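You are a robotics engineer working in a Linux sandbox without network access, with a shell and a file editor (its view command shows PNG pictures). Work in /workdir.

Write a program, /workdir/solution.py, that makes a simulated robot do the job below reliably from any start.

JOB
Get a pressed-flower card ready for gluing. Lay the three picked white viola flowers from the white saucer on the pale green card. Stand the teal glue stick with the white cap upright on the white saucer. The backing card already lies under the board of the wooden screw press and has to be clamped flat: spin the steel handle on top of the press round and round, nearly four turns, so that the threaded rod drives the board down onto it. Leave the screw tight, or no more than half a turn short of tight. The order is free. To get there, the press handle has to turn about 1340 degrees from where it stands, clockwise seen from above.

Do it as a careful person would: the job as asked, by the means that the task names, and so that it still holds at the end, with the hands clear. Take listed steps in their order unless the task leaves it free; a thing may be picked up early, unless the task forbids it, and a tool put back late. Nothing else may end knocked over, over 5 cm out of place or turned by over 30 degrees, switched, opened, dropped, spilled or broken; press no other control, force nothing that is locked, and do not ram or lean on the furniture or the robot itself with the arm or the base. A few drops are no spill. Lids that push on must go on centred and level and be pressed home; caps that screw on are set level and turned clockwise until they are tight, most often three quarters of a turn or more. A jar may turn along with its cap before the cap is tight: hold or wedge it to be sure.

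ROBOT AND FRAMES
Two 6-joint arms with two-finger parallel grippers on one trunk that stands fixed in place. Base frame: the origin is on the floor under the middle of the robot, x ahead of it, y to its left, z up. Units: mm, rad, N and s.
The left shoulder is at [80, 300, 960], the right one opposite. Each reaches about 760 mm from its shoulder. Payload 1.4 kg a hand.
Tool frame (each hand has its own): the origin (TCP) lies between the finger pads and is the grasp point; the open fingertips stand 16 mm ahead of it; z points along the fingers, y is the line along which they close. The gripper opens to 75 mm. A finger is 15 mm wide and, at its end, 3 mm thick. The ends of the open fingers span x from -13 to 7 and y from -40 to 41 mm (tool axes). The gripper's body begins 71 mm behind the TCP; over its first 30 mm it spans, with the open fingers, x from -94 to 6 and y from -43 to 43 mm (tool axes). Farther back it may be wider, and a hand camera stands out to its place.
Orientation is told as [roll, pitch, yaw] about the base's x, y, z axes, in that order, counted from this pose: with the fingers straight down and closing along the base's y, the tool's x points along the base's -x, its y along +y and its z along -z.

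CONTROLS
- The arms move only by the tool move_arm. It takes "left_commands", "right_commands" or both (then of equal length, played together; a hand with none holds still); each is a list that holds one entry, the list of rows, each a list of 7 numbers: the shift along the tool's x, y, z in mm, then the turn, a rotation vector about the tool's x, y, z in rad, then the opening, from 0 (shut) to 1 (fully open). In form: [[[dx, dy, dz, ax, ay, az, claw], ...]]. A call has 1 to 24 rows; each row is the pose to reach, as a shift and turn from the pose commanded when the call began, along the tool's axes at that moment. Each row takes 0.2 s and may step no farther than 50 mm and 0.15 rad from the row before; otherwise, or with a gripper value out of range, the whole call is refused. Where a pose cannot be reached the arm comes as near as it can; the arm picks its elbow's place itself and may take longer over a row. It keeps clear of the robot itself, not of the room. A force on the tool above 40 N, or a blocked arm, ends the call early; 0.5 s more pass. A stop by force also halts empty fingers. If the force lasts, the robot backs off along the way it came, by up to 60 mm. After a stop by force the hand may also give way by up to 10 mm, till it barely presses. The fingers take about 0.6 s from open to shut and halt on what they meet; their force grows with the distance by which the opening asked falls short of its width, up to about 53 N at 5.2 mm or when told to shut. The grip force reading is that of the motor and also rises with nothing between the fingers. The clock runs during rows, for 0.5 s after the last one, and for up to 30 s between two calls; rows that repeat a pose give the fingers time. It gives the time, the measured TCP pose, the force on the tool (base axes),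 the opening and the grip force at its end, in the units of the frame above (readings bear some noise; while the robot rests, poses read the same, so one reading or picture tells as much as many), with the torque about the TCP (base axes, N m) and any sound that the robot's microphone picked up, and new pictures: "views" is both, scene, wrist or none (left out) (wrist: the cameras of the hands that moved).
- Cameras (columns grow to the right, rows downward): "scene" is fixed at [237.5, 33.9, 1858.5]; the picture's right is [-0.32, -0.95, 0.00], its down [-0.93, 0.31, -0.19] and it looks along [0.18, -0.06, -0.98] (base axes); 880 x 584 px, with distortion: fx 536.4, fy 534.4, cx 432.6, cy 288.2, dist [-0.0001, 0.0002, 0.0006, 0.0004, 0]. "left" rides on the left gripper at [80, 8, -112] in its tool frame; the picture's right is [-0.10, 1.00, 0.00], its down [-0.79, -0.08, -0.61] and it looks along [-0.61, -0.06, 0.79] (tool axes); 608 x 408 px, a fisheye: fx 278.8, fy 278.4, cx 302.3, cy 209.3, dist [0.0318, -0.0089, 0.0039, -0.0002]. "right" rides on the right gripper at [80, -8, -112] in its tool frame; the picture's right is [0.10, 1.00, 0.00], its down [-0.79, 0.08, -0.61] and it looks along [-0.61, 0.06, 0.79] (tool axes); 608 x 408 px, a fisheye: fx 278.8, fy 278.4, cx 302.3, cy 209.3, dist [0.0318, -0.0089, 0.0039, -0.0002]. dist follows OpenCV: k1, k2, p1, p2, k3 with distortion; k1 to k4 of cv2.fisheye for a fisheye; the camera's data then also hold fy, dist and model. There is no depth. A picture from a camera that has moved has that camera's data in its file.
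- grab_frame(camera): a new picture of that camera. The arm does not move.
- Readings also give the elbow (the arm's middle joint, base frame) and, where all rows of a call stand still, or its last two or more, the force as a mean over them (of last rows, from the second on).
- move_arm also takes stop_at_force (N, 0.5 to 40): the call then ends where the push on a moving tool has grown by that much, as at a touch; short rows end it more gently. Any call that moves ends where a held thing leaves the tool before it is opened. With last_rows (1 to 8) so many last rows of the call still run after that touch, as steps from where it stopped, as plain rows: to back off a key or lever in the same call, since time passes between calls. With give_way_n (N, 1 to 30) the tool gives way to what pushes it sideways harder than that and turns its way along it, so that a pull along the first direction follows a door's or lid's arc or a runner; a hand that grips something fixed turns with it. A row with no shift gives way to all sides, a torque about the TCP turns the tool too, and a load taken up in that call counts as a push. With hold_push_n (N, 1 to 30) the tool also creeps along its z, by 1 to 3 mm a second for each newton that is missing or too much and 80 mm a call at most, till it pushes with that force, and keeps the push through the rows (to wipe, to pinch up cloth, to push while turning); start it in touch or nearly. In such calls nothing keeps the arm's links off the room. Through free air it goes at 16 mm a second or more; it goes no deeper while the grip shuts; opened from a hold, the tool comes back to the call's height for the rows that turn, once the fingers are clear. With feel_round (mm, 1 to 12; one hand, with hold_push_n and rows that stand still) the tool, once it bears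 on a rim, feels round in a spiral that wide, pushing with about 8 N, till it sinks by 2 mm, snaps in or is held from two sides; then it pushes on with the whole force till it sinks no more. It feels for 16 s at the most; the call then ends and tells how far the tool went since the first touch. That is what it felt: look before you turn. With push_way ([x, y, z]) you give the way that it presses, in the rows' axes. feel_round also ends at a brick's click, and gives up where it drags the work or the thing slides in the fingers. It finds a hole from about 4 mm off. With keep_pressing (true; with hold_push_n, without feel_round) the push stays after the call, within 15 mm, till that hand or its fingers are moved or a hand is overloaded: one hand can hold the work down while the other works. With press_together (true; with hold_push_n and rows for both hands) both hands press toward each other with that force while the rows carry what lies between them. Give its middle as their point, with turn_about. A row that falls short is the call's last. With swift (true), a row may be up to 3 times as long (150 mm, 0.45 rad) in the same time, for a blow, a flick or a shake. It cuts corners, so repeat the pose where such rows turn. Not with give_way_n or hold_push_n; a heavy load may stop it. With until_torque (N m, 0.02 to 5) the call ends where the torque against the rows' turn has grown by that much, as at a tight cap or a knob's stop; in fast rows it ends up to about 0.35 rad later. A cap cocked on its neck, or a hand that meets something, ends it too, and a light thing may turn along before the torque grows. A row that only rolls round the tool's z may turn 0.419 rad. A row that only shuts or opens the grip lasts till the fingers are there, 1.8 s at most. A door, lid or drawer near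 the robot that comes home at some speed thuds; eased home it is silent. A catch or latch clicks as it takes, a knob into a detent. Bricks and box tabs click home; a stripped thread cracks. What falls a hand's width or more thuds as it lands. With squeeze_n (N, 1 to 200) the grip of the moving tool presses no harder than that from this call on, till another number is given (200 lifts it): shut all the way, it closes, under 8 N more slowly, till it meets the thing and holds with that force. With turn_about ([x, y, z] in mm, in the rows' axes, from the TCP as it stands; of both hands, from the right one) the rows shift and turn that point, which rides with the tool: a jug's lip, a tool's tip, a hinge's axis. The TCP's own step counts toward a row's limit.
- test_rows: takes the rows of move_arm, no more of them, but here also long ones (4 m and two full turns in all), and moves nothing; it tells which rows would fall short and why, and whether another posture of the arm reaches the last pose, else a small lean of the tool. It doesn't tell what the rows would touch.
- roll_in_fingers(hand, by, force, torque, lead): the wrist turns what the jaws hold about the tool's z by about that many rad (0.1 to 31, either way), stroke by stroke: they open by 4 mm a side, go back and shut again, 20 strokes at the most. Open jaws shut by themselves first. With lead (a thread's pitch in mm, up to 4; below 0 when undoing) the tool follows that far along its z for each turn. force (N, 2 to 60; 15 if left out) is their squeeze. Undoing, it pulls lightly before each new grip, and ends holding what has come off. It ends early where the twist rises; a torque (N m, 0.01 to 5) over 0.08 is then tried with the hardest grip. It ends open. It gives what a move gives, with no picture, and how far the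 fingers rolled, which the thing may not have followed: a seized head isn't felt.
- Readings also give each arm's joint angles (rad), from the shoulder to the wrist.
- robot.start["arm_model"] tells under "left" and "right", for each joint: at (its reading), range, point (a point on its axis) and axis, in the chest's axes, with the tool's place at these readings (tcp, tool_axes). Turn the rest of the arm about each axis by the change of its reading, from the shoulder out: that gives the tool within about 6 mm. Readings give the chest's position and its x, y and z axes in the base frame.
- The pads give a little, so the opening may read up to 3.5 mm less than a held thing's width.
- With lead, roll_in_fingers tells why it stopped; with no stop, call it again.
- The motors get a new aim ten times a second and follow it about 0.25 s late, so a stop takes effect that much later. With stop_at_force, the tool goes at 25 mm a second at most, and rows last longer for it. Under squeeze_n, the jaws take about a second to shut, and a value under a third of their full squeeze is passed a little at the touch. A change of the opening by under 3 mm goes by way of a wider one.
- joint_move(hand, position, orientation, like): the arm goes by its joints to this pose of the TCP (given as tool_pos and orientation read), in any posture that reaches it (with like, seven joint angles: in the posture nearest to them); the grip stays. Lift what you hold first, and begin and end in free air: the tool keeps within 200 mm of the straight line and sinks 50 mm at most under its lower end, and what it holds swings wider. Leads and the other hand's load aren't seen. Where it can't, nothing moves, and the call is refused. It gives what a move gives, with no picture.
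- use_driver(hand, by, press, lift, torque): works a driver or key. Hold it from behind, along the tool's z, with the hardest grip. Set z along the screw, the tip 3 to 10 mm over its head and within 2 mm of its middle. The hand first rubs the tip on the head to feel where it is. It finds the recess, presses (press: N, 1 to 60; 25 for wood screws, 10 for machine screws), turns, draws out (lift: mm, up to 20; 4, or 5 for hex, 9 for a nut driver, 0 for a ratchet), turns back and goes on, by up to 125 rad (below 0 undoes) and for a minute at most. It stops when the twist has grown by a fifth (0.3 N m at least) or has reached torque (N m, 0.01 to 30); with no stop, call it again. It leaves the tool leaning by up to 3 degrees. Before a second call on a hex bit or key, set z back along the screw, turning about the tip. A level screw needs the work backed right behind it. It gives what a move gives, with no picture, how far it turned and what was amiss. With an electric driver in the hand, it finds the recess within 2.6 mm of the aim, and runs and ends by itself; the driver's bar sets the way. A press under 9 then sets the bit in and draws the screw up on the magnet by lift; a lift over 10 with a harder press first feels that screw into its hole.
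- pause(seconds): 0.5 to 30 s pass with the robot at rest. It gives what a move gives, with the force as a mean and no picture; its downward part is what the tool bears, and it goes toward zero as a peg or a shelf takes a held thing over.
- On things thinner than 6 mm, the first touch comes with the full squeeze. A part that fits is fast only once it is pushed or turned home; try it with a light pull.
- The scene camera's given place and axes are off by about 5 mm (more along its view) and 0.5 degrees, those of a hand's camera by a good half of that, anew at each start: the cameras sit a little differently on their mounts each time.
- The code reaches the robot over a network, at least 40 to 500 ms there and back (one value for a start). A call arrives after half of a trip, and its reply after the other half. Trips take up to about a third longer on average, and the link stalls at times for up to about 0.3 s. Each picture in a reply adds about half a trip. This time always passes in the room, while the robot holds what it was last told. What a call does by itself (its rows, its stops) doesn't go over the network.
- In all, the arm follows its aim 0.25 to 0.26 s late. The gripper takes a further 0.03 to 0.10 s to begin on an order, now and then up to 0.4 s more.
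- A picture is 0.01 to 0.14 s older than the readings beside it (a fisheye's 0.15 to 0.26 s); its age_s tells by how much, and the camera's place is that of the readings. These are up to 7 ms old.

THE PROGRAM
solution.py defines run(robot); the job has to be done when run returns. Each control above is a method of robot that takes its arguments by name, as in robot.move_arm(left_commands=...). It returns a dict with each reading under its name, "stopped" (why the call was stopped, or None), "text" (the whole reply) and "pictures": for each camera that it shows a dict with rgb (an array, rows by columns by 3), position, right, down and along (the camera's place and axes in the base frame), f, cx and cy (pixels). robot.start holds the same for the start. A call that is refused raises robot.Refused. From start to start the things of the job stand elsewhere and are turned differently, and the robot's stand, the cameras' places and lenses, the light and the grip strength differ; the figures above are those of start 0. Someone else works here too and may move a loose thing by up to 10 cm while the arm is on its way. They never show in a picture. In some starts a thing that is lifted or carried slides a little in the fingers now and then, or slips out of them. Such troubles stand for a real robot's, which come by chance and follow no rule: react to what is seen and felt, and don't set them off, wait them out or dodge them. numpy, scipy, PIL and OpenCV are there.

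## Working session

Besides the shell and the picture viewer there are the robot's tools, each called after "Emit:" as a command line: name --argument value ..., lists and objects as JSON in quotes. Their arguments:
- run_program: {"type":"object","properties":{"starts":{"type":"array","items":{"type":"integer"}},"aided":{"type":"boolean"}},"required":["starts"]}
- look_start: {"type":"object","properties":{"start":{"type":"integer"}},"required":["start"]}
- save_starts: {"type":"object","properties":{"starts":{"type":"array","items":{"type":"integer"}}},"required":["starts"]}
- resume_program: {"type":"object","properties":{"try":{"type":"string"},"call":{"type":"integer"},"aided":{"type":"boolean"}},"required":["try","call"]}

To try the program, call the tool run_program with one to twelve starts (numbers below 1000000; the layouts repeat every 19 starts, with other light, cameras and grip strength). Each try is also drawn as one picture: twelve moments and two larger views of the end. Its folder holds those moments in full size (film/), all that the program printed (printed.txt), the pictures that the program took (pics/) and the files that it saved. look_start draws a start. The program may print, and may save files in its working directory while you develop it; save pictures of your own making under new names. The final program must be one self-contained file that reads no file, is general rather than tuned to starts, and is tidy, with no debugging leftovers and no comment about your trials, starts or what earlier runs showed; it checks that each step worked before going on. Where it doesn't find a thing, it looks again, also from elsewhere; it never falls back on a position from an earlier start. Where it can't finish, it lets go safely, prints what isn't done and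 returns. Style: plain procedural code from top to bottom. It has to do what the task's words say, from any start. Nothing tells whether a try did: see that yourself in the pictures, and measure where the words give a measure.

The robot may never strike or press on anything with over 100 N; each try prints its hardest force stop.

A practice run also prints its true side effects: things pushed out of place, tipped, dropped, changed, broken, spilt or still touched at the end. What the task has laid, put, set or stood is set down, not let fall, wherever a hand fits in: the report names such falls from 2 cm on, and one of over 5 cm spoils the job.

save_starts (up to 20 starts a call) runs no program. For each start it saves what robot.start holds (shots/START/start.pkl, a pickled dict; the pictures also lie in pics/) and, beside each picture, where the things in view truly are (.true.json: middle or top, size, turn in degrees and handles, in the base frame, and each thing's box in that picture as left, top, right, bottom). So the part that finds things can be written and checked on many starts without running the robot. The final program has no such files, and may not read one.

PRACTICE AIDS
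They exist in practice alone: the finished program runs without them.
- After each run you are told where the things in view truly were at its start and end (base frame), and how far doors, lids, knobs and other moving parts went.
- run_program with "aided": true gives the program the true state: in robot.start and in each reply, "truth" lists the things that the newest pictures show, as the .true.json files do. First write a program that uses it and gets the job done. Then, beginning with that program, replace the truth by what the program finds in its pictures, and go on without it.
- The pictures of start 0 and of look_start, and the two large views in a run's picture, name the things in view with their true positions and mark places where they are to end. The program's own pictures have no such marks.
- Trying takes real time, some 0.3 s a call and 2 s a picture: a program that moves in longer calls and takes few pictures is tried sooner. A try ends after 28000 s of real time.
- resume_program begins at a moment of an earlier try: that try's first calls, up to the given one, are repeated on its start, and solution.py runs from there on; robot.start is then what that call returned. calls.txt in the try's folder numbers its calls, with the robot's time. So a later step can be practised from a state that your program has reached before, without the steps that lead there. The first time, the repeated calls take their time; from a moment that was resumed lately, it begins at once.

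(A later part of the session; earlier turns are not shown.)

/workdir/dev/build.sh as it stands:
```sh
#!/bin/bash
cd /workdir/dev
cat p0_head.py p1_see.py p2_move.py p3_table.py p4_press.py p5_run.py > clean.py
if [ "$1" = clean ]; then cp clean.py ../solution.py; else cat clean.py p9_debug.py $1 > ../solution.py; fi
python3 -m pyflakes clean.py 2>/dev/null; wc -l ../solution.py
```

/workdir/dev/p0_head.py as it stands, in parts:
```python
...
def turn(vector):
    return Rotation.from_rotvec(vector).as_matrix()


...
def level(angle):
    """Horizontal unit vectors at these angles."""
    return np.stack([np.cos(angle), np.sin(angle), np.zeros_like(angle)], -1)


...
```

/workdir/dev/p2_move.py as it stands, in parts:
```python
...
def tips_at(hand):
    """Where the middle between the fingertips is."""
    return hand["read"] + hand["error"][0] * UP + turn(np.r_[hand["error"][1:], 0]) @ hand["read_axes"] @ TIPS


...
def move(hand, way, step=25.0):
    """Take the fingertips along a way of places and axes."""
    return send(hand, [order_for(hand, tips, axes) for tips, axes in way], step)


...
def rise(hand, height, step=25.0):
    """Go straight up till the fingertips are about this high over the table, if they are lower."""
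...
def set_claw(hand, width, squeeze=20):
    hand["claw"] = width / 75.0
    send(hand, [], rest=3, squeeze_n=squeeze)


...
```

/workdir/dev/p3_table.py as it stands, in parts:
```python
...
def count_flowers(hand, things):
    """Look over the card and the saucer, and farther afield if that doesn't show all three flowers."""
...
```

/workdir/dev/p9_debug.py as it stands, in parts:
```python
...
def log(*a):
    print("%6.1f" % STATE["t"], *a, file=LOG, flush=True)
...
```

```bash
cd /workdir/dev; cat p3_table.py; cat p9_debug.py; cat e4.py
```

```text
# ---------------------------------------------------------------- keeping track of the table

def surface(things, points):
    """The height of what lies under these points: the saucer or the table."""
    out = norm(points[..., :2] - things["saucer"])
    return np.where(out < SAUCER_RADIUS, np.interp(out, [SAUCER_WELL, SAUCER_RADIUS], [SAUCER_FLOOR, SAUCER_RIM]), CARD_TOP / 2)


def obstacles(things, without=None):
    """The things to keep clear of. The tall ones are given some extra room."""
    press, stick = things["press"], things["stick"]
    found = [block(press, 25, 8, PRESS_BOXES[0, 1, :2], press[2]), block(press, 195, 14, PRESS_BOXES[1, 1, :2], press[2]),
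             block(press, 305, BAR_HALF + 16)]
    found += [block(flower, surface(things, flower) + 6, FLOWER_RADIUS) for flower in things["flowers"] if flower is not without]
    if stick and stick is not without:
        half = stick["axis"] * STICK_LENGTH / 2
        found.append(block(stick["foot"] + half, stick["foot"][2] + 2 * half[2] + 12 - TABLE, STICK_RADIUS + 10,
                           (norm(half[:2]), 0.0), bearing(half)))
    return found


def room(hand, things, tips, axes, width, blocks):
    """How much room a pose leaves to the things, the table and the arm's limits; 10 is plenty."""
    local = hand_points(hand, width)
    points = tips + local @ axes.T
    over = points[:, 2] - TABLE - surface(things, points) - 0.1 * np.maximum(norm(local) - 40, 0)
    return min(gaps(points, blocks).min(), arm_margin(hand, tips, axes) - 6, 12 + 1.5 * over.min(), 10.0)


def survey(hands):
    """Find the saucer, the card and the press from above. If the arms hide one, draw them back and look again."""
    found = {}
    for back in (0.0, 0.0, 70.0, 130.0):
        for hand in hands:
            park(hand, back)
        cam = overview(hands[0]["robot"])
        for name, fit in (("saucer", find_saucer(cam, [450, 50], 400, SCENE_DOUBT)),
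                          ("card", find_card(cam, [450, 50], 400, SCENE_DOUBT)), ("press", find_press(cam, SCENE_DOUBT))):
            if fit:
                found[name] = fit["pose"]
        if len(found) == 3:
            break
    return found


def observe(hand, things):
    """Take a picture with the hand's camera and bring up to date what it shows. Gives the flowers in it."""
    cam, seen = look(hand), {}
    if norm(things["saucer"] - hand["read"][:2]) < 170:
        fit = find_saucer(cam, things["saucer"], 120, HAND_DOUBT)
        if fit:
            seen["saucer"], hand["error"] = fit["pose"], fit["error"]
    cam = corrected(cam, hand["error"])
    if norm(things["card"][:2] - hand["read"][:2]) < 130:
        fit = find_card(cam, things["card"], 120, SMALL_DOUBT)
        if fit:
            seen["card"] = np.r_[fit["pose"][:2], things["card"][2] + wrap(2 * (fit["pose"][2] - things["card"][2])) / 2]
    things.update(seen)
    stick = find_stick(cam, lambda point: surface(things, point), things["stick"]["axis"] if things["stick"] else UP)
    if stick:
        seen["stick"] = things["stick"] = stick
    things["seen"] = set(seen)
    return [flower for flower in find_flowers(cam, lambda point: surface(things, point))
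            if min(norm(flower[:2] - things["saucer"]), norm(flower[:2] - things["card"][:2])) < 190]


def travel(hand, tips, axes):
    """Rise over the things on the table, cross and come down."""
    rise(hand, TRAVEL_HEIGHT - 8)
    settle(hand)
    return move(hand, [(np.r_[tips[:2], max(tips[2], TABLE + TRAVEL_HEIGHT)], axes), (tips, axes)], 30)


def view_over(hand, things, spot, height=TRAVEL_HEIGHT):
    """Bring the camera over a spot and observe."""
    toward, blocks = arm_heading(hand, spot), obstacles(things)
    poses = [(at_height(spot, height) - (height * 1.25 * lean - 10) * level(toward + swing), aim(toward + swing, lean))
             for lean in (0.2, 0.3, 0.4, 0.5, 0.6) for swing in (0.0, 0.3, -0.3, 0.6, -0.6)]
    travel(hand, *max(poses, key=lambda pose: room(hand, things, *pose, 75, blocks)))
    if hand["claw"] < 1:
        set_claw(hand, 75)
    return observe(hand, things)


def view_thing(hand, things, name):
    """Observe over the card or the saucer. If it isn't there, seek it from above again."""
    flowers = view_over(hand, things, things[name])
    if name not in things["seen"]:
        things[name] = survey([hand]).get(name, things[name])
        flowers = view_over(hand, things, things[name])
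    return flowers


def search_spots(middles):
    return [middle[:2] + 80 * np.array(way) for middle in middles for way in ((0, 0), (0, -1), (-1, 0), (1, 0), (0, 1))]


def count_flowers(hand, things):
    """Look over the card and the saucer, and farther afield if that doesn't show all three flowers."""
    found = []
    for view in ["card", "saucer"] + search_spots([things["saucer"], things["card"]]):
        if isinstance(view, str):
            flowers = view_thing(hand, things, view)
        elif len(found) < 3:
            flowers = view_over(hand, things, view, SEARCH_HEIGHT)
        else:
            break
        for flower in flowers:
            distance = norm(flower - hand["read"])
            same = [pair for pair in found if norm(pair[0] - flower) < 22]
            if all(distance < pair[1] for pair in same):
                found = [pair for pair in found if norm(pair[0] - flower) >= 22] + [(flower, distance)]
    things["flowers"] = [flower for flower, _ in sorted(found, key=lambda pair: pair[1])[:3]]


def carry(hand, tips, axes, hang, blocks):
    """Lift what the hand holds and take it over a place, as low as the things on the way allow."""
    start, start_axes = tips_at(hand), turn(np.r_[hand["error"][1:], 0]) @ hand["axes"]
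    points = hand_points(hand, hand["width"])
    for height in hang + np.array([33.0, 43.0, 55.0, 75.0, 100.0, 125.0]):
        way = [between((at_height(start, height), start_axes), (at_height(tips, height), axes), t) for t in np.linspace(0, 1, 12)]
        if min(gaps(place + points @ turned.T, blocks).min() for place, turned in way) > 3:
            break
    if not rise(hand, height, 10):
        return False
    settle(hand)
    return move(hand, [(over(hand, tips), axes)], 16)


def deliver(hand, things, goal, hang, depth, blocks):
    """Set what the hand holds down at the pose that goal() gives. Look whether that has been moved, on arrival and once down."""
    tips, axes = goal()
    for _ in range(4):
        arrived = carry(hand, tips, axes, hang, blocks)
        if hand["width"] < 12:
            return
        observe(hand, things)
        if arrived and norm(goal()[0] - tips) < 15:
            tips = goal()[0]
            sink(hand, tips, axes, depth)
            observe(hand, things)
            if norm(goal()[0] - tips) < 15:
                return
        tips, axes = goal()
    here = tips_at(hand)
    sink(hand, at_height(here, surface(things, here) + hang), axes, depth)


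def let_go(hand, width):
    set_claw(hand, width)
    nudge(hand, 25 * UP, 8)
    rise(hand, TRAVEL_HEIGHT)


# ---------------------------------------------------------------- the flowers

def on_card(things, flower):
    local = (flower - at_height(things["card"], 0.0)) @ turn(things["card"][2] * UP)
    return bool(np.all(np.abs(local[:2]) < CARD_HALF - FLOWER_RADIUS - 6))


def seat(hand, things, spot, axes, width):
    """Where the fingertips are when the lower of them just touches down beside this spot."""
    points = at_height(spot, 0.0) + hand_points(hand, width) @ axes.T
    return at_height(spot, np.max(TABLE + surface(things, points) - points[:, 2]))


def best_heading(hand, things, spot, lean, blocks):
    """The worth and the heading of the best pose for fingers on both sides of a flower at this spot."""
    tips, toward = at_height(spot, surface(things, spot) + 5 * np.sin(lean)), arm_heading(hand, spot)
    return max((room(hand, things, tips, aim(toward + swing, lean), FLOWER_OPENING, blocks) - 0.8 * abs(swing), toward + swing)
               for swing in np.radians(np.arange(-100, 101, 10)))


def free_spot(things, flower):
    """A place on the card, in its own axes, that is clear of the other flowers and of the glue stick."""
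    blocks = obstacles(things, flower)
    spots = np.array([(-36, -16), (36, -16), (0, 16), (-38, 18), (38, 18), (0, -18), (-42, 0), (42, 0), (0, 0)], float)
    return spots[np.argmax(np.minimum(gaps(card_point(things["card"], spots), blocks), 26))]


def plan_flower(hand, things, flower):
    """The best way to take this flower and lay it down. One lean serves for both, so that it stays level."""
    local, blocks = free_spot(things, flower), obstacles(things, flower)
    plans = []
    for lean in FLOWER_LEANS:
        take = best_heading(hand, things, flower, lean, blocks)
        lay = best_heading(hand, things, card_point(things["card"], local), lean, blocks)
        plans.append(dict(worth=min(take[0], lay[0]) + 0.3 * (take[0] + lay[0]) - 3 * lean, ease=take[0],
                          flower=flower, local=local, heading=take[1], lean=lean))
    return max(plans, key=lambda plan: plan["worth"])


def take_flower(hand, things, plan):
    """Grip the flower from the sides, unless the looks on the way down show that it has been moved."""
    flower, axes = plan["flower"], aim(plan["heading"], plan["lean"])
    set_claw(hand, FLOWER_OPENING)
    if not travel(hand, at_height(flower, 42.0), axes):
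        return False
    near = [seen for seen in observe(hand, things) if norm(seen[:2] - flower[:2]) < 12]
    if not near or not sink(hand, seat(hand, things, near[0], axes, FLOWER_OPENING), axes, 12):
        return False
    if 10 < min((norm(seen[:2] - tips_at(hand)[:2]) for seen in observe(hand, things)), default=0.0) < 38:
        return False
    set_claw(hand, 0, 4)
    return 18 < hand["width"] < 37


def lay_flower(hand, things, plan):
    blocks = obstacles(things, plan["flower"])

    def goal():
        spot = card_point(things["card"], plan["local"])
        (_, heading), lean = max(((best_heading(hand, things, spot, lean, blocks), lean) for lean in FLOWER_LEANS),
                                 key=lambda option: option[0][0] - 40 * abs(option[1] - plan["lean"]))
        return seat(hand, things, spot, aim(heading, lean), hand["width"]), aim(heading, lean)

    deliver(hand, things, goal, 0.0, -1.5, blocks)


def lay_flowers(hand, things):
    """Move flowers till all three are seen on the card."""
    for attempt in range(10):
        count_flowers(hand, things)
        loose = [flower for flower in things["flowers"] if not on_card(things, flower)]
        if not loose or attempt == 9:
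            break
        plan = max((plan_flower(hand, things, flower) for flower in loose), key=lambda plan: plan["ease"])
        if take_flower(hand, things, plan):
            lay_flower(hand, things, plan)
        let_go(hand, FLOWER_OPENING - 4)
    return len(things["flowers"]) == 3 and not loose


# ---------------------------------------------------------------- the glue stick

def locate_stick(hand, things):
    """Look for the stick where it was last seen, then round about, and end with a close look at it."""
    last = things["stick"]["foot"] if things["stick"] else things["saucer"]
    views = [(last, TRAVEL_HEIGHT)] + [(spot, SEARCH_HEIGHT) for spot in search_spots([last, things["saucer"], things["card"]])]
    for spot, height in views:
        view_over(hand, things, spot, height)
        if "stick" in things["seen"] and norm(things["stick"]["foot"][:2] - hand["read"][:2]) > 70:
            view_over(hand, things, things["stick"]["foot"])
        if "stick" in things["seen"]:
            return True
    return False


def stick_stands(things):
    stick = things["stick"]
    return stick["axis"][2] > 0.9 and norm(stick["foot"][:2] - things["saucer"]) < SAUCER_WELL - STICK_RADIUS


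def grip_tips(foot, axis, axes):
    return foot + STICK_GRIP * axis + 8 * axes[:, 2]


def stick_room(hand, things, foot, axis, heading, lean, blocks):
    axes = aim(heading, lean)
    return (room(hand, things, grip_tips(foot, axis, axes), axes, STICK_OPENING, blocks)
            - 0.8 * abs(wrap(heading - arm_heading(hand, foot))))


def best_stand(hand, things, lean, blocks):
    """The worth and the heading of the best pose with this lean that stands the stick on the saucer."""
    foot = at_height(things["saucer"], SAUCER_FLOOR)
    return max((stick_room(hand, things, foot, UP, heading, lean, blocks), heading)
               for heading in arm_heading(hand, foot) + STICK_SWINGS)


def plan_stick(hand, things):
    """The tool's axes for taking the stick, and its lean once the stick is upright. Leaning raises a lying one."""
    stick = things["stick"]
    blocks, upright = obstacles(things, stick), stick["axis"][2] > 0.9
    plans = []
    for heading in arm_heading(hand, stick["foot"]) + STICK_SWINGS if upright else bearing(stick["axis"]) + np.array([0, np.pi]):
        for lean in (0.15, 0.3, 0.45) if upright else np.arange(-0.7, 1.0, 0.1):
            end_lean = lean + np.arctan2(stick["axis"] @ level(heading), stick["axis"][2])
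            take = stick_room(hand, things, stick["foot"], stick["axis"], heading, lean, blocks)
            stand = best_stand(hand, things, end_lean, blocks)[0]
            plans.append((min(take, stand) + 0.1 * (take + stand) - abs(lean), aim(heading, lean), end_lean))
    return max(plans, key=lambda plan: plan[0])[1:]


def stick_moved(things, before, limit):
    stick = things["stick"]
    return norm(stick["foot"] - before["foot"]) > limit or stick["axis"] @ before["axis"] < 0.95


def take_stick(hand, things, axes):
    """Grip the stick's body, unless the looks on the way down show that it has been moved."""
    stick = things["stick"]
    set_claw(hand, STICK_OPENING)
    if not travel(hand, grip_tips(stick["foot"], stick["axis"], axes) + (45 + 35 * stick["axis"][2]) * UP, axes):
        return False
    observe(hand, things)
    if "stick" not in things["seen"] or stick_moved(things, stick, 15):
        return False
    stick = things["stick"]
    tips = grip_tips(stick["foot"], stick["axis"], axes)
    if not sink(hand, tips, axes, -1.0) or tips_at(hand)[2] > tips[2] + 7:
        return False
    observe(hand, things)
    if stick_moved(things, stick, 12):
        return False
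    set_claw(hand, 0, 15)
    return 17 < hand["width"] < 30


def set_stick(hand, things, lean):
    blocks = obstacles(things, things["stick"])

    def goal():
        axes = aim(best_stand(hand, things, lean, blocks)[1], lean)
        return grip_tips(at_height(things["saucer"], SAUCER_FLOOR), UP, axes), axes

    deliver(hand, things, goal, STICK_GRIP - 8 * np.cos(lean), 12, blocks)
    things["stick"] = dict(foot=at_height(tips_at(hand), surface(things, tips_at(hand))), axis=UP)


def stand_stick(hand, things):
    """Move the glue stick till it is seen standing in the middle of the saucer."""
    for attempt in range(7):
        if not locate_stick(hand, things):
            return False
        if stick_stands(things) or attempt == 6:
            break
        axes, lean = plan_stick(hand, things)
        if take_stick(hand, things, axes):
            set_stick(hand, things, lean)
        let_go(hand, STICK_OPENING)
    return stick_stands(things)


# ---- development trace
import re
np.set_printoptions(suppress=True, linewidth=200, precision=1)
LOG = open("trace.txt", "w")
STATE = dict(t=0.0, truth=None)
def log(*a):
    print("%6.1f" % STATE["t"], *a, file=LOG, flush=True)
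def brief(x):
    if isinstance(x, dict): return {k: brief(v) for k, v in x.items() if k in ("pose", "error", "share", "extent", "foot", "axis", "match", "worth", "flower", "local", "heading", "lean")}
    if isinstance(x, np.ndarray) and x.shape == (3, 3): return "h%.0f l%.2f" % (np.degrees(bearing(x[:, 1]) - np.pi / 2), np.arctan2(-x[2, 0], -x[2, 2]))
    if isinstance(x, np.ndarray): return np.round(x, 3 if np.abs(x).min() < 3.2 else 1).tolist()
    if isinstance(x, (list, tuple)): return [brief(v) for v in x]
    if isinstance(x, float): return round(float(x), 2)
    return x
def traced(name):
    f = globals()[name]
    def g(*a, **k):
        r = f(*a, **k)
        extra = ""
        if a and isinstance(a[0], dict) and "robot" in a[0]:
            extra = "tips %s w %.1f" % (tips_at(a[0]).round(1), a[0]["width"])
            if name in ("sink",): extra += " goal %s" % a[1].round(1)
        log(name, brief(r), extra)
        return r
    globals()[name] = g
for n in "find_saucer find_card find_press refind_press find_knob find_stick find_flowers mount_error sink take_flower lay_flower plan_flower plan_stick take_stick set_stick carry stroke watch_handle".split():
    traced(n)
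_run = run
class Spy:
    def __init__(s, r): s.r = r; s.start = r.start; s.Refused = r.Refused
    def __getattr__(s, n):
        def call(**k):
            rep = getattr(s.r, n)(**k)
            STATE["t"] = rep.get("time", STATE["t"])
            for h in ("left", "right"): STATE[h] = rep.get(h + "_force", STATE.get(h))
            if n == "joint_move": log("JOINT", k["hand"], np.round(k["position"], 1), rep[k["hand"] + "_tool_pos"])
            if rep.get("stopped"): log("STOPPED", n, rep["stopped"], "|", rep["text"][:700])
            elif re.search("sound|heard|thud|short", rep["text"]): log("TEXT", [l for l in rep["text"].split("\n") if re.search("sound|heard|thud|short", l)])
            if n == "grab_frame":
                log("PIC", k["camera"])
                for t in rep.get("truth") or []:
                    if "pencil" not in t["name"]: log("      true", t["name"], t.get("centre", t.get("top")), t.get("yaw"), t.get("tilt", ""), t.get("now", ""))
            return rep
        return call
def run(robot):
    _run(Spy(robot))
_send = send
def send(hand, orders, step=25.0, rest=0, **o):
    r = _send(hand, orders, step, rest, **o)
    log("    send", hand["name"][0], "cmd", hand["place"].round(1), "off", (hand["read"] - hand["place"]).round(1), "tips", tips_at(hand).round(1), "F", STATE.get(hand["name"]), "w", hand["width"])
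    return r
def tighten_press(hand, press): return 0.0
```

```bash
cd /workdir/runs; cat ../dev/summ.sh; ls | tail -20; ../dev/summ.sh 011_*
```

```text
#!/bin/bash
# one line per try: retries and odd events
for d in "$@"; do
 t=$d/trace.txt
 echo "$d: takeF $(grep -c 'take_flower True' $t)/$(grep -c 'take_flower' $t) takeS $(grep -c 'take_stick True' $t)/$(grep -c take_stick $t) strokes $(grep -c ' stroke ' $t) held $(grep -c ' stroke True' $t) pressNone $(grep -c 'refind_press None\|find_knob None' $t) saucerNone $(grep -c 'find_saucer None' $t) cardNone $(grep -c 'find_card None' $t) stop $(grep -c STOPPED $t) text $(grep -c TEXT $t) | $(tr '\n' ' ' < $d/printed.txt | cut -c1-200)"
 grep 'STOPPED\|TEXT' $t | cut -c1-260 | head -6
done
008_start0
008_start1
009_start1
009_start2
009_start3
009_start4
010_start10
010_start5
010_start6
010_start7
010_start8
010_start9
011_start11
011_start12
011_start13
011_start14
011_start15
011_start16
011_start17
011_start18
011_start11: takeF 3/3 takeS 1/1 strokes 0 held 0 pressNone 0 saucerNone 5 cardNone 0 stop 0 text 0 | The press handle has been turned by 0 degrees. Not done: the press is not screwed down. 
011_start12: takeF 3/3 takeS 1/1 strokes 0 held 0 pressNone 0 saucerNone 1 cardNone 1 stop 0 text 0 | The press handle has been turned by 0 degrees. Not done: the press is not screwed down. 
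011_start13: takeF 3/3 takeS 1/1 strokes 0 held 0 pressNone 0 saucerNone 6 cardNone 0 stop 0 text 0 | The press handle has been turned by 0 degrees. Not done: the press is not screwed down. 
011_start14: takeF 3/3 takeS 1/1 strokes 0 held 0 pressNone 0 saucerNone 2 cardNone 0 stop 0 text 0 | The press handle has been turned by 0 degrees. Not done: the press is not screwed down. 
011_start15: takeF 3/3 takeS 1/1 strokes 0 held 0 pressNone 0 saucerNone 5 cardNone 0 stop 0 text 0 | The press handle has been turned by 0 degrees. Not done: the press is not screwed down. 
011_start16: takeF 3/3 takeS 1/1 strokes 0 held 0 pressNone 0 saucerNone 7 cardNone 0 stop 0 text 0 | The press handle has been turned by 0 degrees. Not done: the press is not screwed down. 
011_start17: takeF 3/3 takeS 1/1 strokes 0 held 0 pressNone 0 saucerNone 8 cardNone 1 stop 0 text 0 | The press handle has been turned by 0 degrees. Not done: the press is not screwed down. 
011_start18: takeF 3/3 takeS 1/1 strokes 0 held 0 pressNone 0 saucerNone 7 cardNone 0 stop 0 text 0 | The press handle has been turned by 0 degrees. Not done: the press is not screwed down. 
```

```bash
cd /workdir/runs; grep -v '    send\|      true' 011_start18/trace.txt | cut -c1-230 | head -150
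```

```text
   2.5 JOINT left [396.7 300.5 957.9] [396.8, 300.6, 957.2]
   6.3 JOINT right [ 398.5 -296.7  955.9] [398.3, -296.3, 955.9]
   7.5 PIC scene
   7.5 find_saucer {'pose': [312.4, 159.5], 'error': [-1.916, -0.001, 0.0], 'share': 1.0, 'extent': 0.93} 
   7.5 find_card {'pose': [477.46, 62.024, 0.643], 'error': [0.83, 0.0, -0.0], 'share': 1.0, 'extent': 1.0} 
   7.5 find_press {'pose': [582.673, -135.894, 2.362], 'error': [-1.431, -0.0, 0.0], 'share': 0.77, 'extent': 0.7} 
  12.3 PIC left
  12.3 mount_error [-2.584, -2.276, 5.837] 
  12.3 find_saucer {'pose': [318.8, 142.3], 'error': [-7.034, 0.011, 0.043], 'share': 1.0, 'extent': 0.93} 
  12.3 find_stick {'foot': [276.0, 3.7, 760.5], 'axis': [0.0, 0.0, 1.0], 'match': 0.94} 
  12.3 find_flowers [[303.4, 161.6, 770.0], [310.0, 119.7, 770.0], [345.8, 154.9, 770.0]] 
  15.6 PIC left
  15.6 find_saucer None 
  15.6 find_card {'pose': [481.337, 38.138, 0.64], 'error': [2.465, -0.002, 0.007], 'share': 1.0, 'extent': 1.0} 
  15.6 find_stick {'foot': [277.641, -1.092, 760.5], 'axis': [0.0, 0.0, 1.0], 'match': 0.95} 
  15.6 find_flowers [] 
  18.9 PIC left
  18.9 find_saucer {'pose': [318.9, 141.5], 'error': [-7.681, 0.016, 0.042], 'share': 1.0, 'extent': 1.0} 
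  18.9 find_stick {'foot': [275.708, 2.371, 760.5], 'axis': [0.0, 0.0, 1.0], 'match': 0.96} 
  18.9 find_flowers [[303.3, 160.8, 770.0], [310.1, 118.9, 770.0], [345.8, 154.0, 770.0]] 
  18.9 plan_flower {'worth': 4.48, 'flower': [303.3, 160.8, 770.0], 'local': [-36.0, -16.0], 'heading': 0.88, 'lean': 0.6} tips [300.  153.4 882.5] w 75.0
  18.9 plan_flower {'worth': 12.93, 'flower': [310.1, 118.9, 770.0], 'local': [-36.0, -16.0], 'heading': -1.85, 'lean': 0.6} tips [300.  153.4 882.5] w 75.0
  18.9 plan_flower {'worth': 13.13, 'flower': [345.8, 154.0, 770.0], 'local': [-36.0, -16.0], 'heading': 0.4, 'lean': 0.6} tips [300.  153.4 882.5] w 75.0
  26.9 PIC left
  26.9 find_saucer {'pose': [316.4, 136.6], 'error': [-9.646, 0.011, 0.056], 'share': 1.0, 'extent': 0.78} 
  26.9 find_stick None 
  26.9 find_flowers [[307.8, 113.7, 770.0], [300.2, 155.7, 770.0], [342.7, 149.5, 770.1]] 
  40.6 sink True tips [342.3 149.5 766.6] w 47.1 goal [342.7 149.5 770.3]
  40.6 PIC left
  40.6 find_saucer None 
  40.6 find_stick None 
  40.6 find_flowers [[306.6, 113.9, 770.0], [298.8, 155.5, 770.0], [339.7, 148.9, 770.6]] 
  44.2 take_flower True tips [344.  149.2 766.6] w 28.8
  49.4 carry True tips [460.8   3.7 802.5] w 28.8
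  49.4 PIC left
  49.4 find_card {'pose': [478.562, 38.881, 0.656], 'error': [-1.089, 0.019, -0.005], 'share': 1.0, 'extent': 1.0} 
  49.4 find_stick None 
  49.4 find_flowers [] 
  59.9 sink True tips [461.    3.  764.7] w 28.8 goal [459.8   4.2 763.3]
  59.9 PIC left
  59.9 find_card {'pose': [478.075, 38.32, 0.657], 'error': [-1.022, 0.019, -0.006], 'share': 0.99, 'extent': 0.92} 
  59.9 find_stick None 
  59.9 find_flowers [[468.195, -1.836, 764.5]] 
  59.9 lay_flower None tips [461.    3.  764.7] w 28.8
  69.9 PIC left
  69.9 find_saucer None 
  69.9 find_card {'pose': [481.188, 36.594, 0.645], 'error': [4.458, 0.001, -0.008], 'share': 1.0, 'extent': 1.0} 
  69.9 find_stick None 
  69.9 find_flowers [[463.4, 4.6, 764.5]] 
  73.3 PIC left
  73.3 find_saucer {'pose': [319.8, 141.6], 'error': [-8.071, 0.019, 0.04], 'share': 1.0, 'extent': 0.97} 
  73.3 find_stick {'foot': [276.1, 3.6, 760.5], 'axis': [0.0, 0.0, 1.0], 'match': 0.95} 
  73.3 find_flowers [[304.3, 160.8, 770.0], [310.9, 119.0, 770.0], [466.8, 6.3, 764.5]] 
  73.3 plan_flower {'worth': 13.09, 'flower': [304.3, 160.8, 770.0], 'local': [0.0, 16.0], 'heading': -0.87, 'lean': 0.15} tips [299.1 147.7 886. ] w 74.7
  73.3 plan_flower {'worth': 13.99, 'flower': [310.9, 119.0, 770.0], 'local': [0.0, 16.0], 'heading': -1.85, 'lean': 0.15} tips [299.1 147.7 886. ] w 74.7
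  81.1 PIC left
  81.1 find_saucer {'pose': [318.0, 139.6], 'error': [-6.63, 0.038, 0.045], 'share': 1.0, 'extent': 0.76} 
  81.1 find_stick {'foot': [276.011, 3.179, 760.5], 'axis': [0.0, 0.0, 1.0], 'match': 0.96} 
  81.1 find_flowers [[302.4, 158.5, 770.0], [309.5, 116.6, 770.0], [463.0, 5.1, 764.5]] 
  96.0 sink True tips [308.7 116.4 764. ] w 46.8 goal [309.5 116.6 767.7]
  96.0 PIC left
  96.0 find_saucer {'pose': [317.3, 137.5], 'error': [-6.334, 0.034, 0.047], 'share': 0.87, 'extent': 0.6} 
  96.0 find_stick {'foot': [277.4, 5.1, 760.5], 'axis': [0.0, 0.0, 1.0], 'match': 0.93} 
  96.0 find_flowers [[301.7, 156.7, 770.0], [308.8, 114.7, 770.0], [461.9, 3.3, 764.5]] 
  99.5 take_flower True tips [307.1 117.4 764. ] w 29.4
 106.8 carry True tips [470.1  46.9 802. ] w 29.4
 106.8 PIC left
 106.8 find_card {'pose': [480.222, 36.128, 0.641], 'error': [1.842, -0.027, 0.014], 'share': 1.0, 'extent': 0.83} 
 106.8 find_stick None 
 106.8 find_flowers [[303.5, 159.6, 770.0], [464.6, 4.9, 764.5], [502.4, 70.9, 764.5]] 
 117.6 sink True tips [470.4  49.6 760.8] w 29.4 goal [470.7  49.  761.2]
 117.6 PIC left
 117.6 find_card {'pose': [479.855, 35.21, 0.64], 'error': [1.848, -0.028, 0.013], 'share': 1.0, 'extent': 0.76} 
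 117.6 find_stick None 
 117.6 find_flowers [[463.285, 2.996, 764.5], [471.2, 51.1, 764.5]] 
 117.6 lay_flower None tips [470.4  49.6 760.8] w 29.4
 128.9 PIC left
 128.9 find_saucer None 
 128.9 find_card {'pose': [479.436, 34.705, 0.638], 'error': [0.644, -0.018, 0.006], 'share': 1.0, 'extent': 1.0} 
 128.9 find_stick None 
 128.9 find_flowers [[470.3, 52.3, 764.5], [464.5, 4.0, 764.5]] 
 132.5 PIC left
 132.5 find_saucer {'pose': [320.7, 141.8], 'error': [-7.738, 0.02, 0.042], 'share': 1.0, 'extent': 0.99} 
 132.5 find_stick {'foot': [276.745, 2.614, 760.5], 'axis': [0.0, 0.0, 1.0], 'match': 0.94} 
 132.5 find_flowers [[305.2, 160.9, 770.0], [472.2, 55.3, 764.5], [466.5, 6.8, 764.5]] 
 132.5 plan_flower {'worth': 13.47, 'flower': [305.2, 160.9, 770.0], 'local': [42.0, 0.0], 'heading': -0.87, 'lean': 0.15} tips [299.  148.9 883.1] w 74.7
 138.4 PIC left
 138.4 find_saucer {'pose': [320.0, 141.4], 'error': [-5.953, 0.019, 0.044], 'share': 1.0, 'extent': 0.78} 
 138.4 find_stick {'foot': [275.3, 5.1, 760.5], 'axis': [0.0, 0.0, 1.0], 'match': 0.98} 
 138.4 find_flowers [[304.2, 160.4, 770.0], [464.9, 6.6, 764.5]] 
 153.4 sink True tips [304.5 160.4 763.3] w 46.5 goal [304.2 160.4 768.9]
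 153.4 PIC left
 153.4 find_saucer {'pose': [319.1, 140.3], 'error': [-5.379, 0.024, 0.048], 'share': 0.91, 'extent': 0.53} 
 153.4 find_stick {'foot': [273.6, 9.0, 760.5], 'axis': [0.0, 0.0, 1.0], 'match': 0.97} 
 153.4 find_flowers [[303.3, 159.3, 770.0]] 
 157.4 take_flower True tips [306.  160.6 764.2] w 28.5
 163.3 carry True tips [511.9  56.3 802.1] w 28.5
 163.3 PIC left
 163.3 find_card {'pose': [480.045, 36.476, 0.644], 'error': [0.616, -0.015, 0.006], 'share': 0.93, 'extent': 0.85} 
 163.3 find_stick None 
 163.3 find_flowers [[470.3, 52.5, 764.5], [464.6, 4.0, 764.5], [548.7, 36.8, 764.5]] 
 175.1 sink True tips [513.9  62.1 761. ] w 28.5 goal [513.6  61.7 761.2]
 175.1 PIC left
 175.1 find_card {'pose': [479.519, 36.364, 0.644], 'error': [0.527, -0.016, 0.01], 'share': 1.0, 'extent': 0.86} 
 175.1 find_stick None 
 175.1 find_flowers [[469.7, 51.6, 764.5], [464.0, 3.5, 764.5], [517.4, 62.9, 764.5]] 
 175.1 lay_flower None tips [513.9  62.1 761. ] w 28.5
 184.5 PIC left
 184.5 find_saucer None 
 184.5 find_card {'pose': [481.672, 38.888, 0.644], 'error': [0.069, -0.011, 0.008], 'share': 1.0, 'extent': 1.0} 
 184.5 find_stick None 
 184.5 find_flowers [[473.0, 55.6, 764.5], [467.7, 6.7, 764.5], [520.4, 66.9, 764.5]] 
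 188.0 PIC left
 188.0 find_saucer {'pose': [320.4, 142.5], 'error': [-7.767, 0.018, 0.043], 'share': 1.0, 'extent': 0.99} 
 188.0 find_stick {'foot': [276.852, 2.733, 760.5], 'axis': [0.0, 0.0, 1.0], 'match': 0.96} 
 188.0 find_flowers [[475.4, 59.4, 764.5], [470.2, 11.2, 764.5]] 
 191.0 PIC left
 191.0 find_saucer {'pose': [316.2, 131.3], 'error': [-4.84, 0.013, 0.043], 'share': 1.0, 'extent': 0.53} 
 191.0 find_stick {'foot': [272.6, -10.5, 760.5], 'axis': [0.0, 0.0, 1.0], 'match': 0.95} 
 191.0 find_flowers [[473.5, 48.3, 764.5], [520.7, 59.8, 764.5], [469.692, -1.174, 764.5]] 
 191.0 plan_stick ['h-56 l0.15', 0.15] tips [263.3  20.8 889.1] w 74.7
 195.6 PIC left
 195.6 find_saucer {'pose': [314.1, 130.3], 'error': [-0.574, 0.009, 0.055], 'share': 1.0, 'extent': 0.39} 
 195.6 find_stick {'foot': [270.0, -12.8, 760.5], 'axis': [0.0, 0.0, 1.0], 'match': 0.9} 
 195.6 find_flowers [[471.0, 47.6, 764.5], [517.3, 58.9, 764.5], [467.235, -2.178, 764.5]] 
 206.8 sink True tips [270.4 -13.7 795.5] w 61.7 goal [270.7 -13.8 796.6]
 206.8 PIC left
 206.8 find_saucer None 
 206.8 find_stick {'foot': [272.6, -10.6, 760.5], 'axis': [0.0, 0.0, 1.0], 'match': 0.89} 
 206.8 find_flowers [[475.7, 50.1, 764.5], [522.2, 61.4, 764.5], [472.723, -0.531, 764.5]] 
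 211.8 take_stick True tips [270.6 -11.5 792.6] w 22.6
 216.8 carry True tips [314.4 130.  832.6] w 22.6
 216.8 PIC left
 216.8 find_saucer {'pose': [319.2, 140.2], 'error': [-7.121, 0.019, 0.042], 'share': 0.93, 'extent': 0.86} 
 216.8 find_stick None 
 216.8 find_flowers [] 
 231.5 sink True tips [320.8 139.8 789.7] w 22.6 goal [320.2 139.6 802.1]
 231.5 PIC left
 231.5 find_saucer {'pose': [318.8, 140.4], 'error': [-5.958, 0.018, 0.044], 'share': 0.91, 'extent': 0.77} 
 231.5 find_stick {'foot': [316.1, 141.5, 766.0], 'axis': [0.0, 0.0, 1.0], 'match': 0.92} 
 231.5 find_flowers [] 
 231.5 set_stick None tips [320.8 139.7 790.9] w 22.6
 240.6 PIC left
 240.6 find_saucer {'pose': [320.2, 142.7], 'error': [-7.496, 0.017, 0.043], 'share': 0.92, 'extent': 0.91} 
 240.6 find_stick {'foot': [318.4, 143.3, 766.0], 'axis': [0.0, 0.0, 1.0], 'match': 0.95} 
 240.6 find_flowers [[474.8, 59.8, 764.5], [469.8, 11.3, 764.5], [522.2, 70.6, 764.5]] 
 243.9 PIC left
 243.9 find_saucer None 
 243.9 find_card {'pose': [481.985, 38.146, 0.642], 'error': [2.574, -0.004, 0.006], 'share': 1.0, 'extent': 1.0} 
 243.9 find_stick None 
```

```bash
cd /workdir/dev; cat > e5.py <<'EOF'
# test only: no press, no flowers; the stick is let go tilted half way so that the lying-stick recovery gets exercised
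def tighten_press(hand, press): return 0.0
def lay_flowers(hand, things):
    count_flowers(hand, things)
_set_stick = set_stick
DROP = [True]
def set_stick(hand, things, lean):
    if not DROP[0]:
        return _set_stick(hand, things, lean)
    DROP[0] = False
    rng = np.random.default_rng(int(things["saucer"][0] * 1000) % 100000)
    rise(hand, 66, 10)
    here = tips_at(hand)
    share, way = rng.uniform(0, 0.6), rng.uniform(0, 2 * np.pi)
    spot = here + share * np.r_[things["saucer"] - here[:2], 0]
    axes = turn(np.r_[hand["error"][1:], 0]) @ hand["axes"]
    move(hand, [(spot, turn(0.4 * level(np.array(way))) @ axes)], 16)
    log("INJECT drop at", spot, "way", np.degrees(way))
    set_claw(hand, 75)
EOF
./build.sh e5.py
```

```text
1203 ../solution.py
```

Emit:
run_program --starts '[0,1,2,3]' --aided true

```text
start 0: the program ran to its end; ended at 262 s after 175 calls; force stops 0; side effects: glue tipped; glue was dropped, not set down; picture: runs/012_start0/film.png
truly, at the start (base frame, mm): picked viola flower middle [336.0, 202.0, 769.0], turned 135.0 degrees; green mount board top [450.0, 47.0, 761.0], turned -47.0 degrees; picked viola flower middle [343.0, 159.0, 769.0], turned 135.0 degrees; picked viola flower middle [378.0, 194.0, 769.0], turned 135.0 degrees; glue stick middle [311.0, 42.0, 802.0], turned 135.0 degrees; saucer middle [354.0, 184.0, 770.0], turned 135.0 degrees; press handle middle [613.0, -103.0, 981.0], turned to 1080.0 degrees (shut 0.0, open 2520.0); pencil with a grey lead middle [383.0, 424.0, 833.0], turned -87.0 degrees; pencil with a brown lead middle [369.0, 425.0, 834.0], turned -121.0 degrees; eight-b graphite pencil middle [351.0, 434.0, 842.0], turned -95.0 degrees; pencil with a green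 lead middle [416.0, 440.0, 838.0], turned 18.0 degrees; charcoal pencil middle [344.0, 440.0, 847.0], turned 57.0 degrees; pencil with a violet lead middle [425.0, 456.0, 842.0], turned -23.0 degrees; pencil with a slate grey lead middle [345.0, 453.0, 844.0], turned -122.0 degrees; pencil with a yellow lead middle [361.0, 447.0, 821.0], turned -99.0 degrees; four-b graphite pencil middle [337.0, 453.0, 844.0], turned -159.0 degrees
truly, at the end (base frame, mm): picked viola flower middle [336.0, 202.0, 769.0], turned 135.0 degrees; green mount board top [450.0, 47.0, 761.0], turned -47.0 degrees; picked viola flower middle [343.0, 159.0, 769.0], turned 135.0 degrees; picked viola flower middle [378.0, 194.0, 769.0], turned 135.0 degrees; glue stick middle [273.0, 104.0, 772.0], turned -119.0 degrees; saucer middle [354.0, 184.0, 770.0], turned 135.0 degrees; press handle middle [613.0, -103.0, 981.0], turned to 1080.0 degrees (shut 0.0, open 2520.0); pencil with a grey lead middle [383.0, 424.0, 833.0], turned -87.0 degrees; charcoal pencil middle [344.0, 440.0, 847.0], turned 57.0 degrees; pencil with a brown lead middle [369.0, 425.0, 834.0], turned -121.0 degrees; eight-b graphite pencil middle [351.0, 434.0, 842.0], turned -95.0 degrees; pencil with a green lead middle [416.0, 440.0, 838.0], turned 18.0 degrees; pencil with a violet lead middle [425.0, 456.0, 842.0], turned -23.0 degrees; pencil with a sky blue lead middle [428.0, 464.0, 843.0], turned -4.0 degrees; pencil with a yellow lead middle [361.0, 447.0, 821.0], turned -99.0 degrees; pencil with a light blue lead middle [414.0, 474.0, 827.0], turned 32.0 degrees
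truly, parts that move: press handle turns from 0 (shut) to 2520 (open) degrees: 1080 at the start, 1080 to 1080 on the way, 1080 at the end; press platen slides from 0 (shut) to 70 (open) mm: 30 at the start, 30 to 30 on the way, 30 at the end
The press handle has been turned by 0 degrees.
Not done: the press is not screwed down.
Not done: only 0 of the three flowers are seen on the card.
Not done: the glue stick is not seen standing on the saucer.

start 1: the program ran to its end; ended at 202 s after 145 calls; force stops 0; side effects: glue tipped; picture: runs/012_start1/film.png
truly, at the start (base frame, mm): picked viola flower middle [407.0, 202.0, 769.0], turned 135.0 degrees; green mount board top [512.0, -14.0, 761.0], turned -132.0 degrees; picked viola flower middle [414.0, 159.0, 769.0], turned 135.0 degrees; picked viola flower middle [449.0, 194.0, 769.0], turned 135.0 degrees; glue stick middle [382.0, 42.0, 802.0], turned 135.0 degrees; saucer middle [424.0, 184.0, 770.0], turned 135.0 degrees; press handle middle [683.0, -103.0, 981.0], turned to 1080.0 degrees (shut 0.0, open 2520.0); charcoal pencil middle [414.0, 440.0, 847.0], turned 57.0 degrees; pencil with a brown lead middle [440.0, 425.0, 834.0], turned -121.0 degrees; eight-b graphite pencil middle [422.0, 434.0, 842.0], turned -95.0 degrees; pencil with a grey lead middle [453.0, 424.0, 833.0], turned -87.0 degrees; four-b graphite pencil middle [408.0, 453.0, 844.0], turned -159.0 degrees; pencil with a slate grey lead middle [416.0, 453.0, 844.0], turned -122.0 degrees; ebony graphite pencil middle [405.0, 461.0, 850.0], turned -171.0 degrees; pencil with a yellow lead middle [432.0, 447.0, 821.0], turned -99.0 degrees; two-b graphite pencil middle [405.0, 469.0, 847.0], turned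 1.0 degrees
truly, at the end (base frame, mm): picked viola flower middle [407.0, 202.0, 769.0], turned 135.0 degrees; green mount board top [512.0, -14.0, 761.0], turned -132.0 degrees; picked viola flower middle [414.0, 159.0, 769.0], turned 135.0 degrees; picked viola flower middle [449.0, 194.0, 769.0], turned 135.0 degrees; glue stick middle [402.0, 51.0, 772.0], turned 13.0 degrees; saucer middle [424.0, 184.0, 770.0], turned 135.0 degrees; press handle middle [683.0, -103.0, 981.0], turned to 1080.0 degrees (shut 0.0, open 2520.0); charcoal pencil middle [414.0, 440.0, 847.0], turned 57.0 degrees; eight-b graphite pencil middle [422.0, 434.0, 842.0], turned -95.0 degrees; pencil with a brown lead middle [440.0, 425.0, 834.0], turned -121.0 degrees; pencil with a grey lead middle [453.0, 424.0, 833.0], turned -87.0 degrees; four-b graphite pencil middle [408.0, 453.0, 844.0], turned -159.0 degrees; pencil with a slate grey lead middle [416.0, 453.0, 844.0], turned -122.0 degrees; pencil with a green lead middle [487.0, 440.0, 838.0], turned 18.0 degrees; pencil with a yellow lead middle [432.0, 447.0, 821.0], turned -99.0 degrees; pencil with a violet lead middle [496.0, 456.0, 842.0], turned -23.0 degrees
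truly, parts that move: press handle turns from 0 (shut) to 2520 (open) degrees: 1080 at the start, 1080 to 1080 on the way, 1080 at the end; press platen slides from 0 (shut) to 70 (open) mm: 30 at the start, 30 to 30 on the way, 30 at the end
The press handle has been turned by 0 degrees.
Not done: the press is not screwed down.
Not done: only 0 of the three flowers are seen on the card.
Not done: the glue stick is not seen standing on the saucer.

start 2: the program ran to its end; ended at 169 s after 143 calls; force stops 0; side effects: glue tipped; picture: runs/012_start2/film.png
truly, at the start (base frame, mm): picked viola flower middle [371.0, 237.0, 769.0], turned 135.0 degrees; green mount board top [511.0, 122.0, 761.0], turned -141.0 degrees; picked viola flower middle [378.0, 194.0, 769.0], turned 135.0 degrees; picked viola flower middle [414.0, 230.0, 769.0], turned 135.0 degrees; glue stick middle [346.0, 78.0, 802.0], turned 135.0 degrees; saucer middle [389.0, 219.0, 770.0], turned 135.0 degrees; press handle middle [648.0, -68.0, 981.0], turned to 1080.0 degrees (shut 0.0, open 2520.0); pencil with a brown lead middle [404.0, 461.0, 834.0], turned -121.0 degrees; pencil with a grey lead middle [418.0, 460.0, 833.0], turned -87.0 degrees; eight-b graphite pencil middle [387.0, 469.0, 842.0], turned -95.0 degrees; charcoal pencil middle [379.0, 476.0, 847.0], turned 57.0 degrees; pencil with a green lead middle [452.0, 475.0, 838.0], turned 18.0 degrees; four-b graphite pencil middle [372.0, 488.0, 844.0], turned -159.0 degrees; pencil with a slate grey lead middle [380.0, 489.0, 844.0], turned -122.0 degrees; pencil with a yellow lead middle [397.0, 483.0, 821.0], turned -99.0 degrees; ebony graphite pencil middle [370.0, 496.0, 850.0], turned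 -171.0 degrees
truly, at the end (base frame, mm): picked viola flower middle [371.0, 237.0, 769.0], turned 135.0 degrees; green mount board top [511.0, 122.0, 761.0], turned -141.0 degrees; picked viola flower middle [378.0, 194.0, 769.0], turned 135.0 degrees; picked viola flower middle [414.0, 230.0, 769.0], turned 135.0 degrees; glue stick middle [387.0, 62.0, 772.0], turned 65.0 degrees; saucer middle [389.0, 219.0, 770.0], turned 135.0 degrees; press handle middle [648.0, -68.0, 981.0], turned to 1080.0 degrees (shut 0.0, open 2520.0); charcoal pencil middle [379.0, 476.0, 847.0], turned 57.0 degrees; pencil with a brown lead middle [404.0, 461.0, 834.0], turned -121.0 degrees; eight-b graphite pencil middle [387.0, 469.0, 842.0], turned -95.0 degrees; pencil with a grey lead middle [418.0, 460.0, 833.0], turned -87.0 degrees; pencil with a green lead middle [452.0, 475.0, 838.0], turned 18.0 degrees; four-b graphite pencil middle [372.0, 488.0, 844.0], turned -159.0 degrees; pencil with a slate grey lead middle [380.0, 489.0, 844.0], turned -122.0 degrees; ebony graphite pencil middle [370.0, 496.0, 850.0], turned -171.0 degrees; two-b graphite pencil middle [369.0, 504.0, 847.0], turned 1.0 degrees
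truly, parts that move: press handle turns from 0 (shut) to 2520 (open) degrees: 1080 at the start, 1080 to 1080 on the way, 1080 at the end; press platen slides from 0 (shut) to 70 (open) mm: 30 at the start, 30 to 30 on the way, 30 at the end
The press handle has been turned by 0 degrees.
Not done: the press is not screwed down.
Not done: only 0 of the three flowers are seen on the card.
Not done: the glue stick is not seen standing on the saucer.

start 3: the program ran to its end; ended at 243 s after 181 calls; force stops 0; side effects: glue tipped; picture: runs/012_start3/film.png
truly, at the start (base frame, mm): picked viola flower middle [336.0, 202.0, 769.0], turned 135.0 degrees; green mount board top [464.0, 45.0, 761.0], turned 122.0 degrees; picked viola flower middle [343.0, 159.0, 769.0], turned 135.0 degrees; picked viola flower middle [378.0, 194.0, 769.0], turned 135.0 degrees; glue stick middle [311.0, 42.0, 802.0], turned 135.0 degrees; saucer middle [354.0, 184.0, 770.0], turned 135.0 degrees; press handle middle [613.0, -103.0, 981.0], turned to 1080.0 degrees (shut 0.0, open 2520.0); pencil with a grey lead middle [383.0, 424.0, 833.0], turned -87.0 degrees; pencil with a brown lead middle [369.0, 425.0, 834.0], turned -121.0 degrees; eight-b graphite pencil middle [351.0, 434.0, 842.0], turned -95.0 degrees; pencil with a green lead middle [416.0, 440.0, 838.0], turned 18.0 degrees; charcoal pencil middle [344.0, 440.0, 847.0], turned 57.0 degrees; pencil with a violet lead middle [425.0, 456.0, 842.0], turned -23.0 degrees; pencil with a slate grey lead middle [345.0, 453.0, 844.0], turned -122.0 degrees; pencil with a yellow lead middle [361.0, 447.0, 821.0], turned -99.0 degrees; four-b graphite pencil middle [337.0, 453.0, 844.0], turned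 -159.0 degrees
truly, at the end (base frame, mm): picked viola flower middle [337.0, 205.0, 769.0], turned 136.0 degrees; green mount board top [464.0, 45.0, 761.0], turned 122.0 degrees; picked viola flower middle [347.0, 157.0, 769.0], turned 158.0 degrees; picked viola flower middle [379.0, 194.0, 769.0], turned 134.0 degrees; glue stick middle [320.0, 173.0, 785.0], turned 114.0 degrees; saucer middle [354.0, 184.0, 770.0], turned 135.0 degrees; press handle middle [613.0, -103.0, 981.0], turned to 1080.0 degrees (shut 0.0, open 2520.0); pencil with a grey lead middle [383.0, 424.0, 833.0], turned -87.0 degrees; charcoal pencil middle [344.0, 440.0, 847.0], turned 57.0 degrees; pencil with a brown lead middle [369.0, 425.0, 834.0], turned -121.0 degrees; eight-b graphite pencil middle [351.0, 434.0, 842.0], turned -95.0 degrees; pencil with a green lead middle [416.0, 440.0, 838.0], turned 18.0 degrees; pencil with a violet lead middle [425.0, 456.0, 842.0], turned -23.0 degrees; pencil with a slate grey lead middle [345.0, 453.0, 844.0], turned -122.0 degrees; four-b graphite pencil middle [337.0, 453.0, 844.0], turned -159.0 degrees; pencil with a sky blue lead middle [428.0, 464.0, 843.0], turned -4.0 degrees
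truly, parts that move: press handle turns from 0 (shut) to 2520 (open) degrees: 1080 at the start, 1080 to 1080 on the way, 1080 at the end; press platen slides from 0 (shut) to 70 (open) mm: 30 at the start, 30 to 30 on the way, 30 at the end
The press handle has been turned by 0 degrees.
Not done: the press is not screwed down.
Not done: only 0 of the three flowers are seen on the card.
Not done: the glue stick is not seen standing on the saucer.
```

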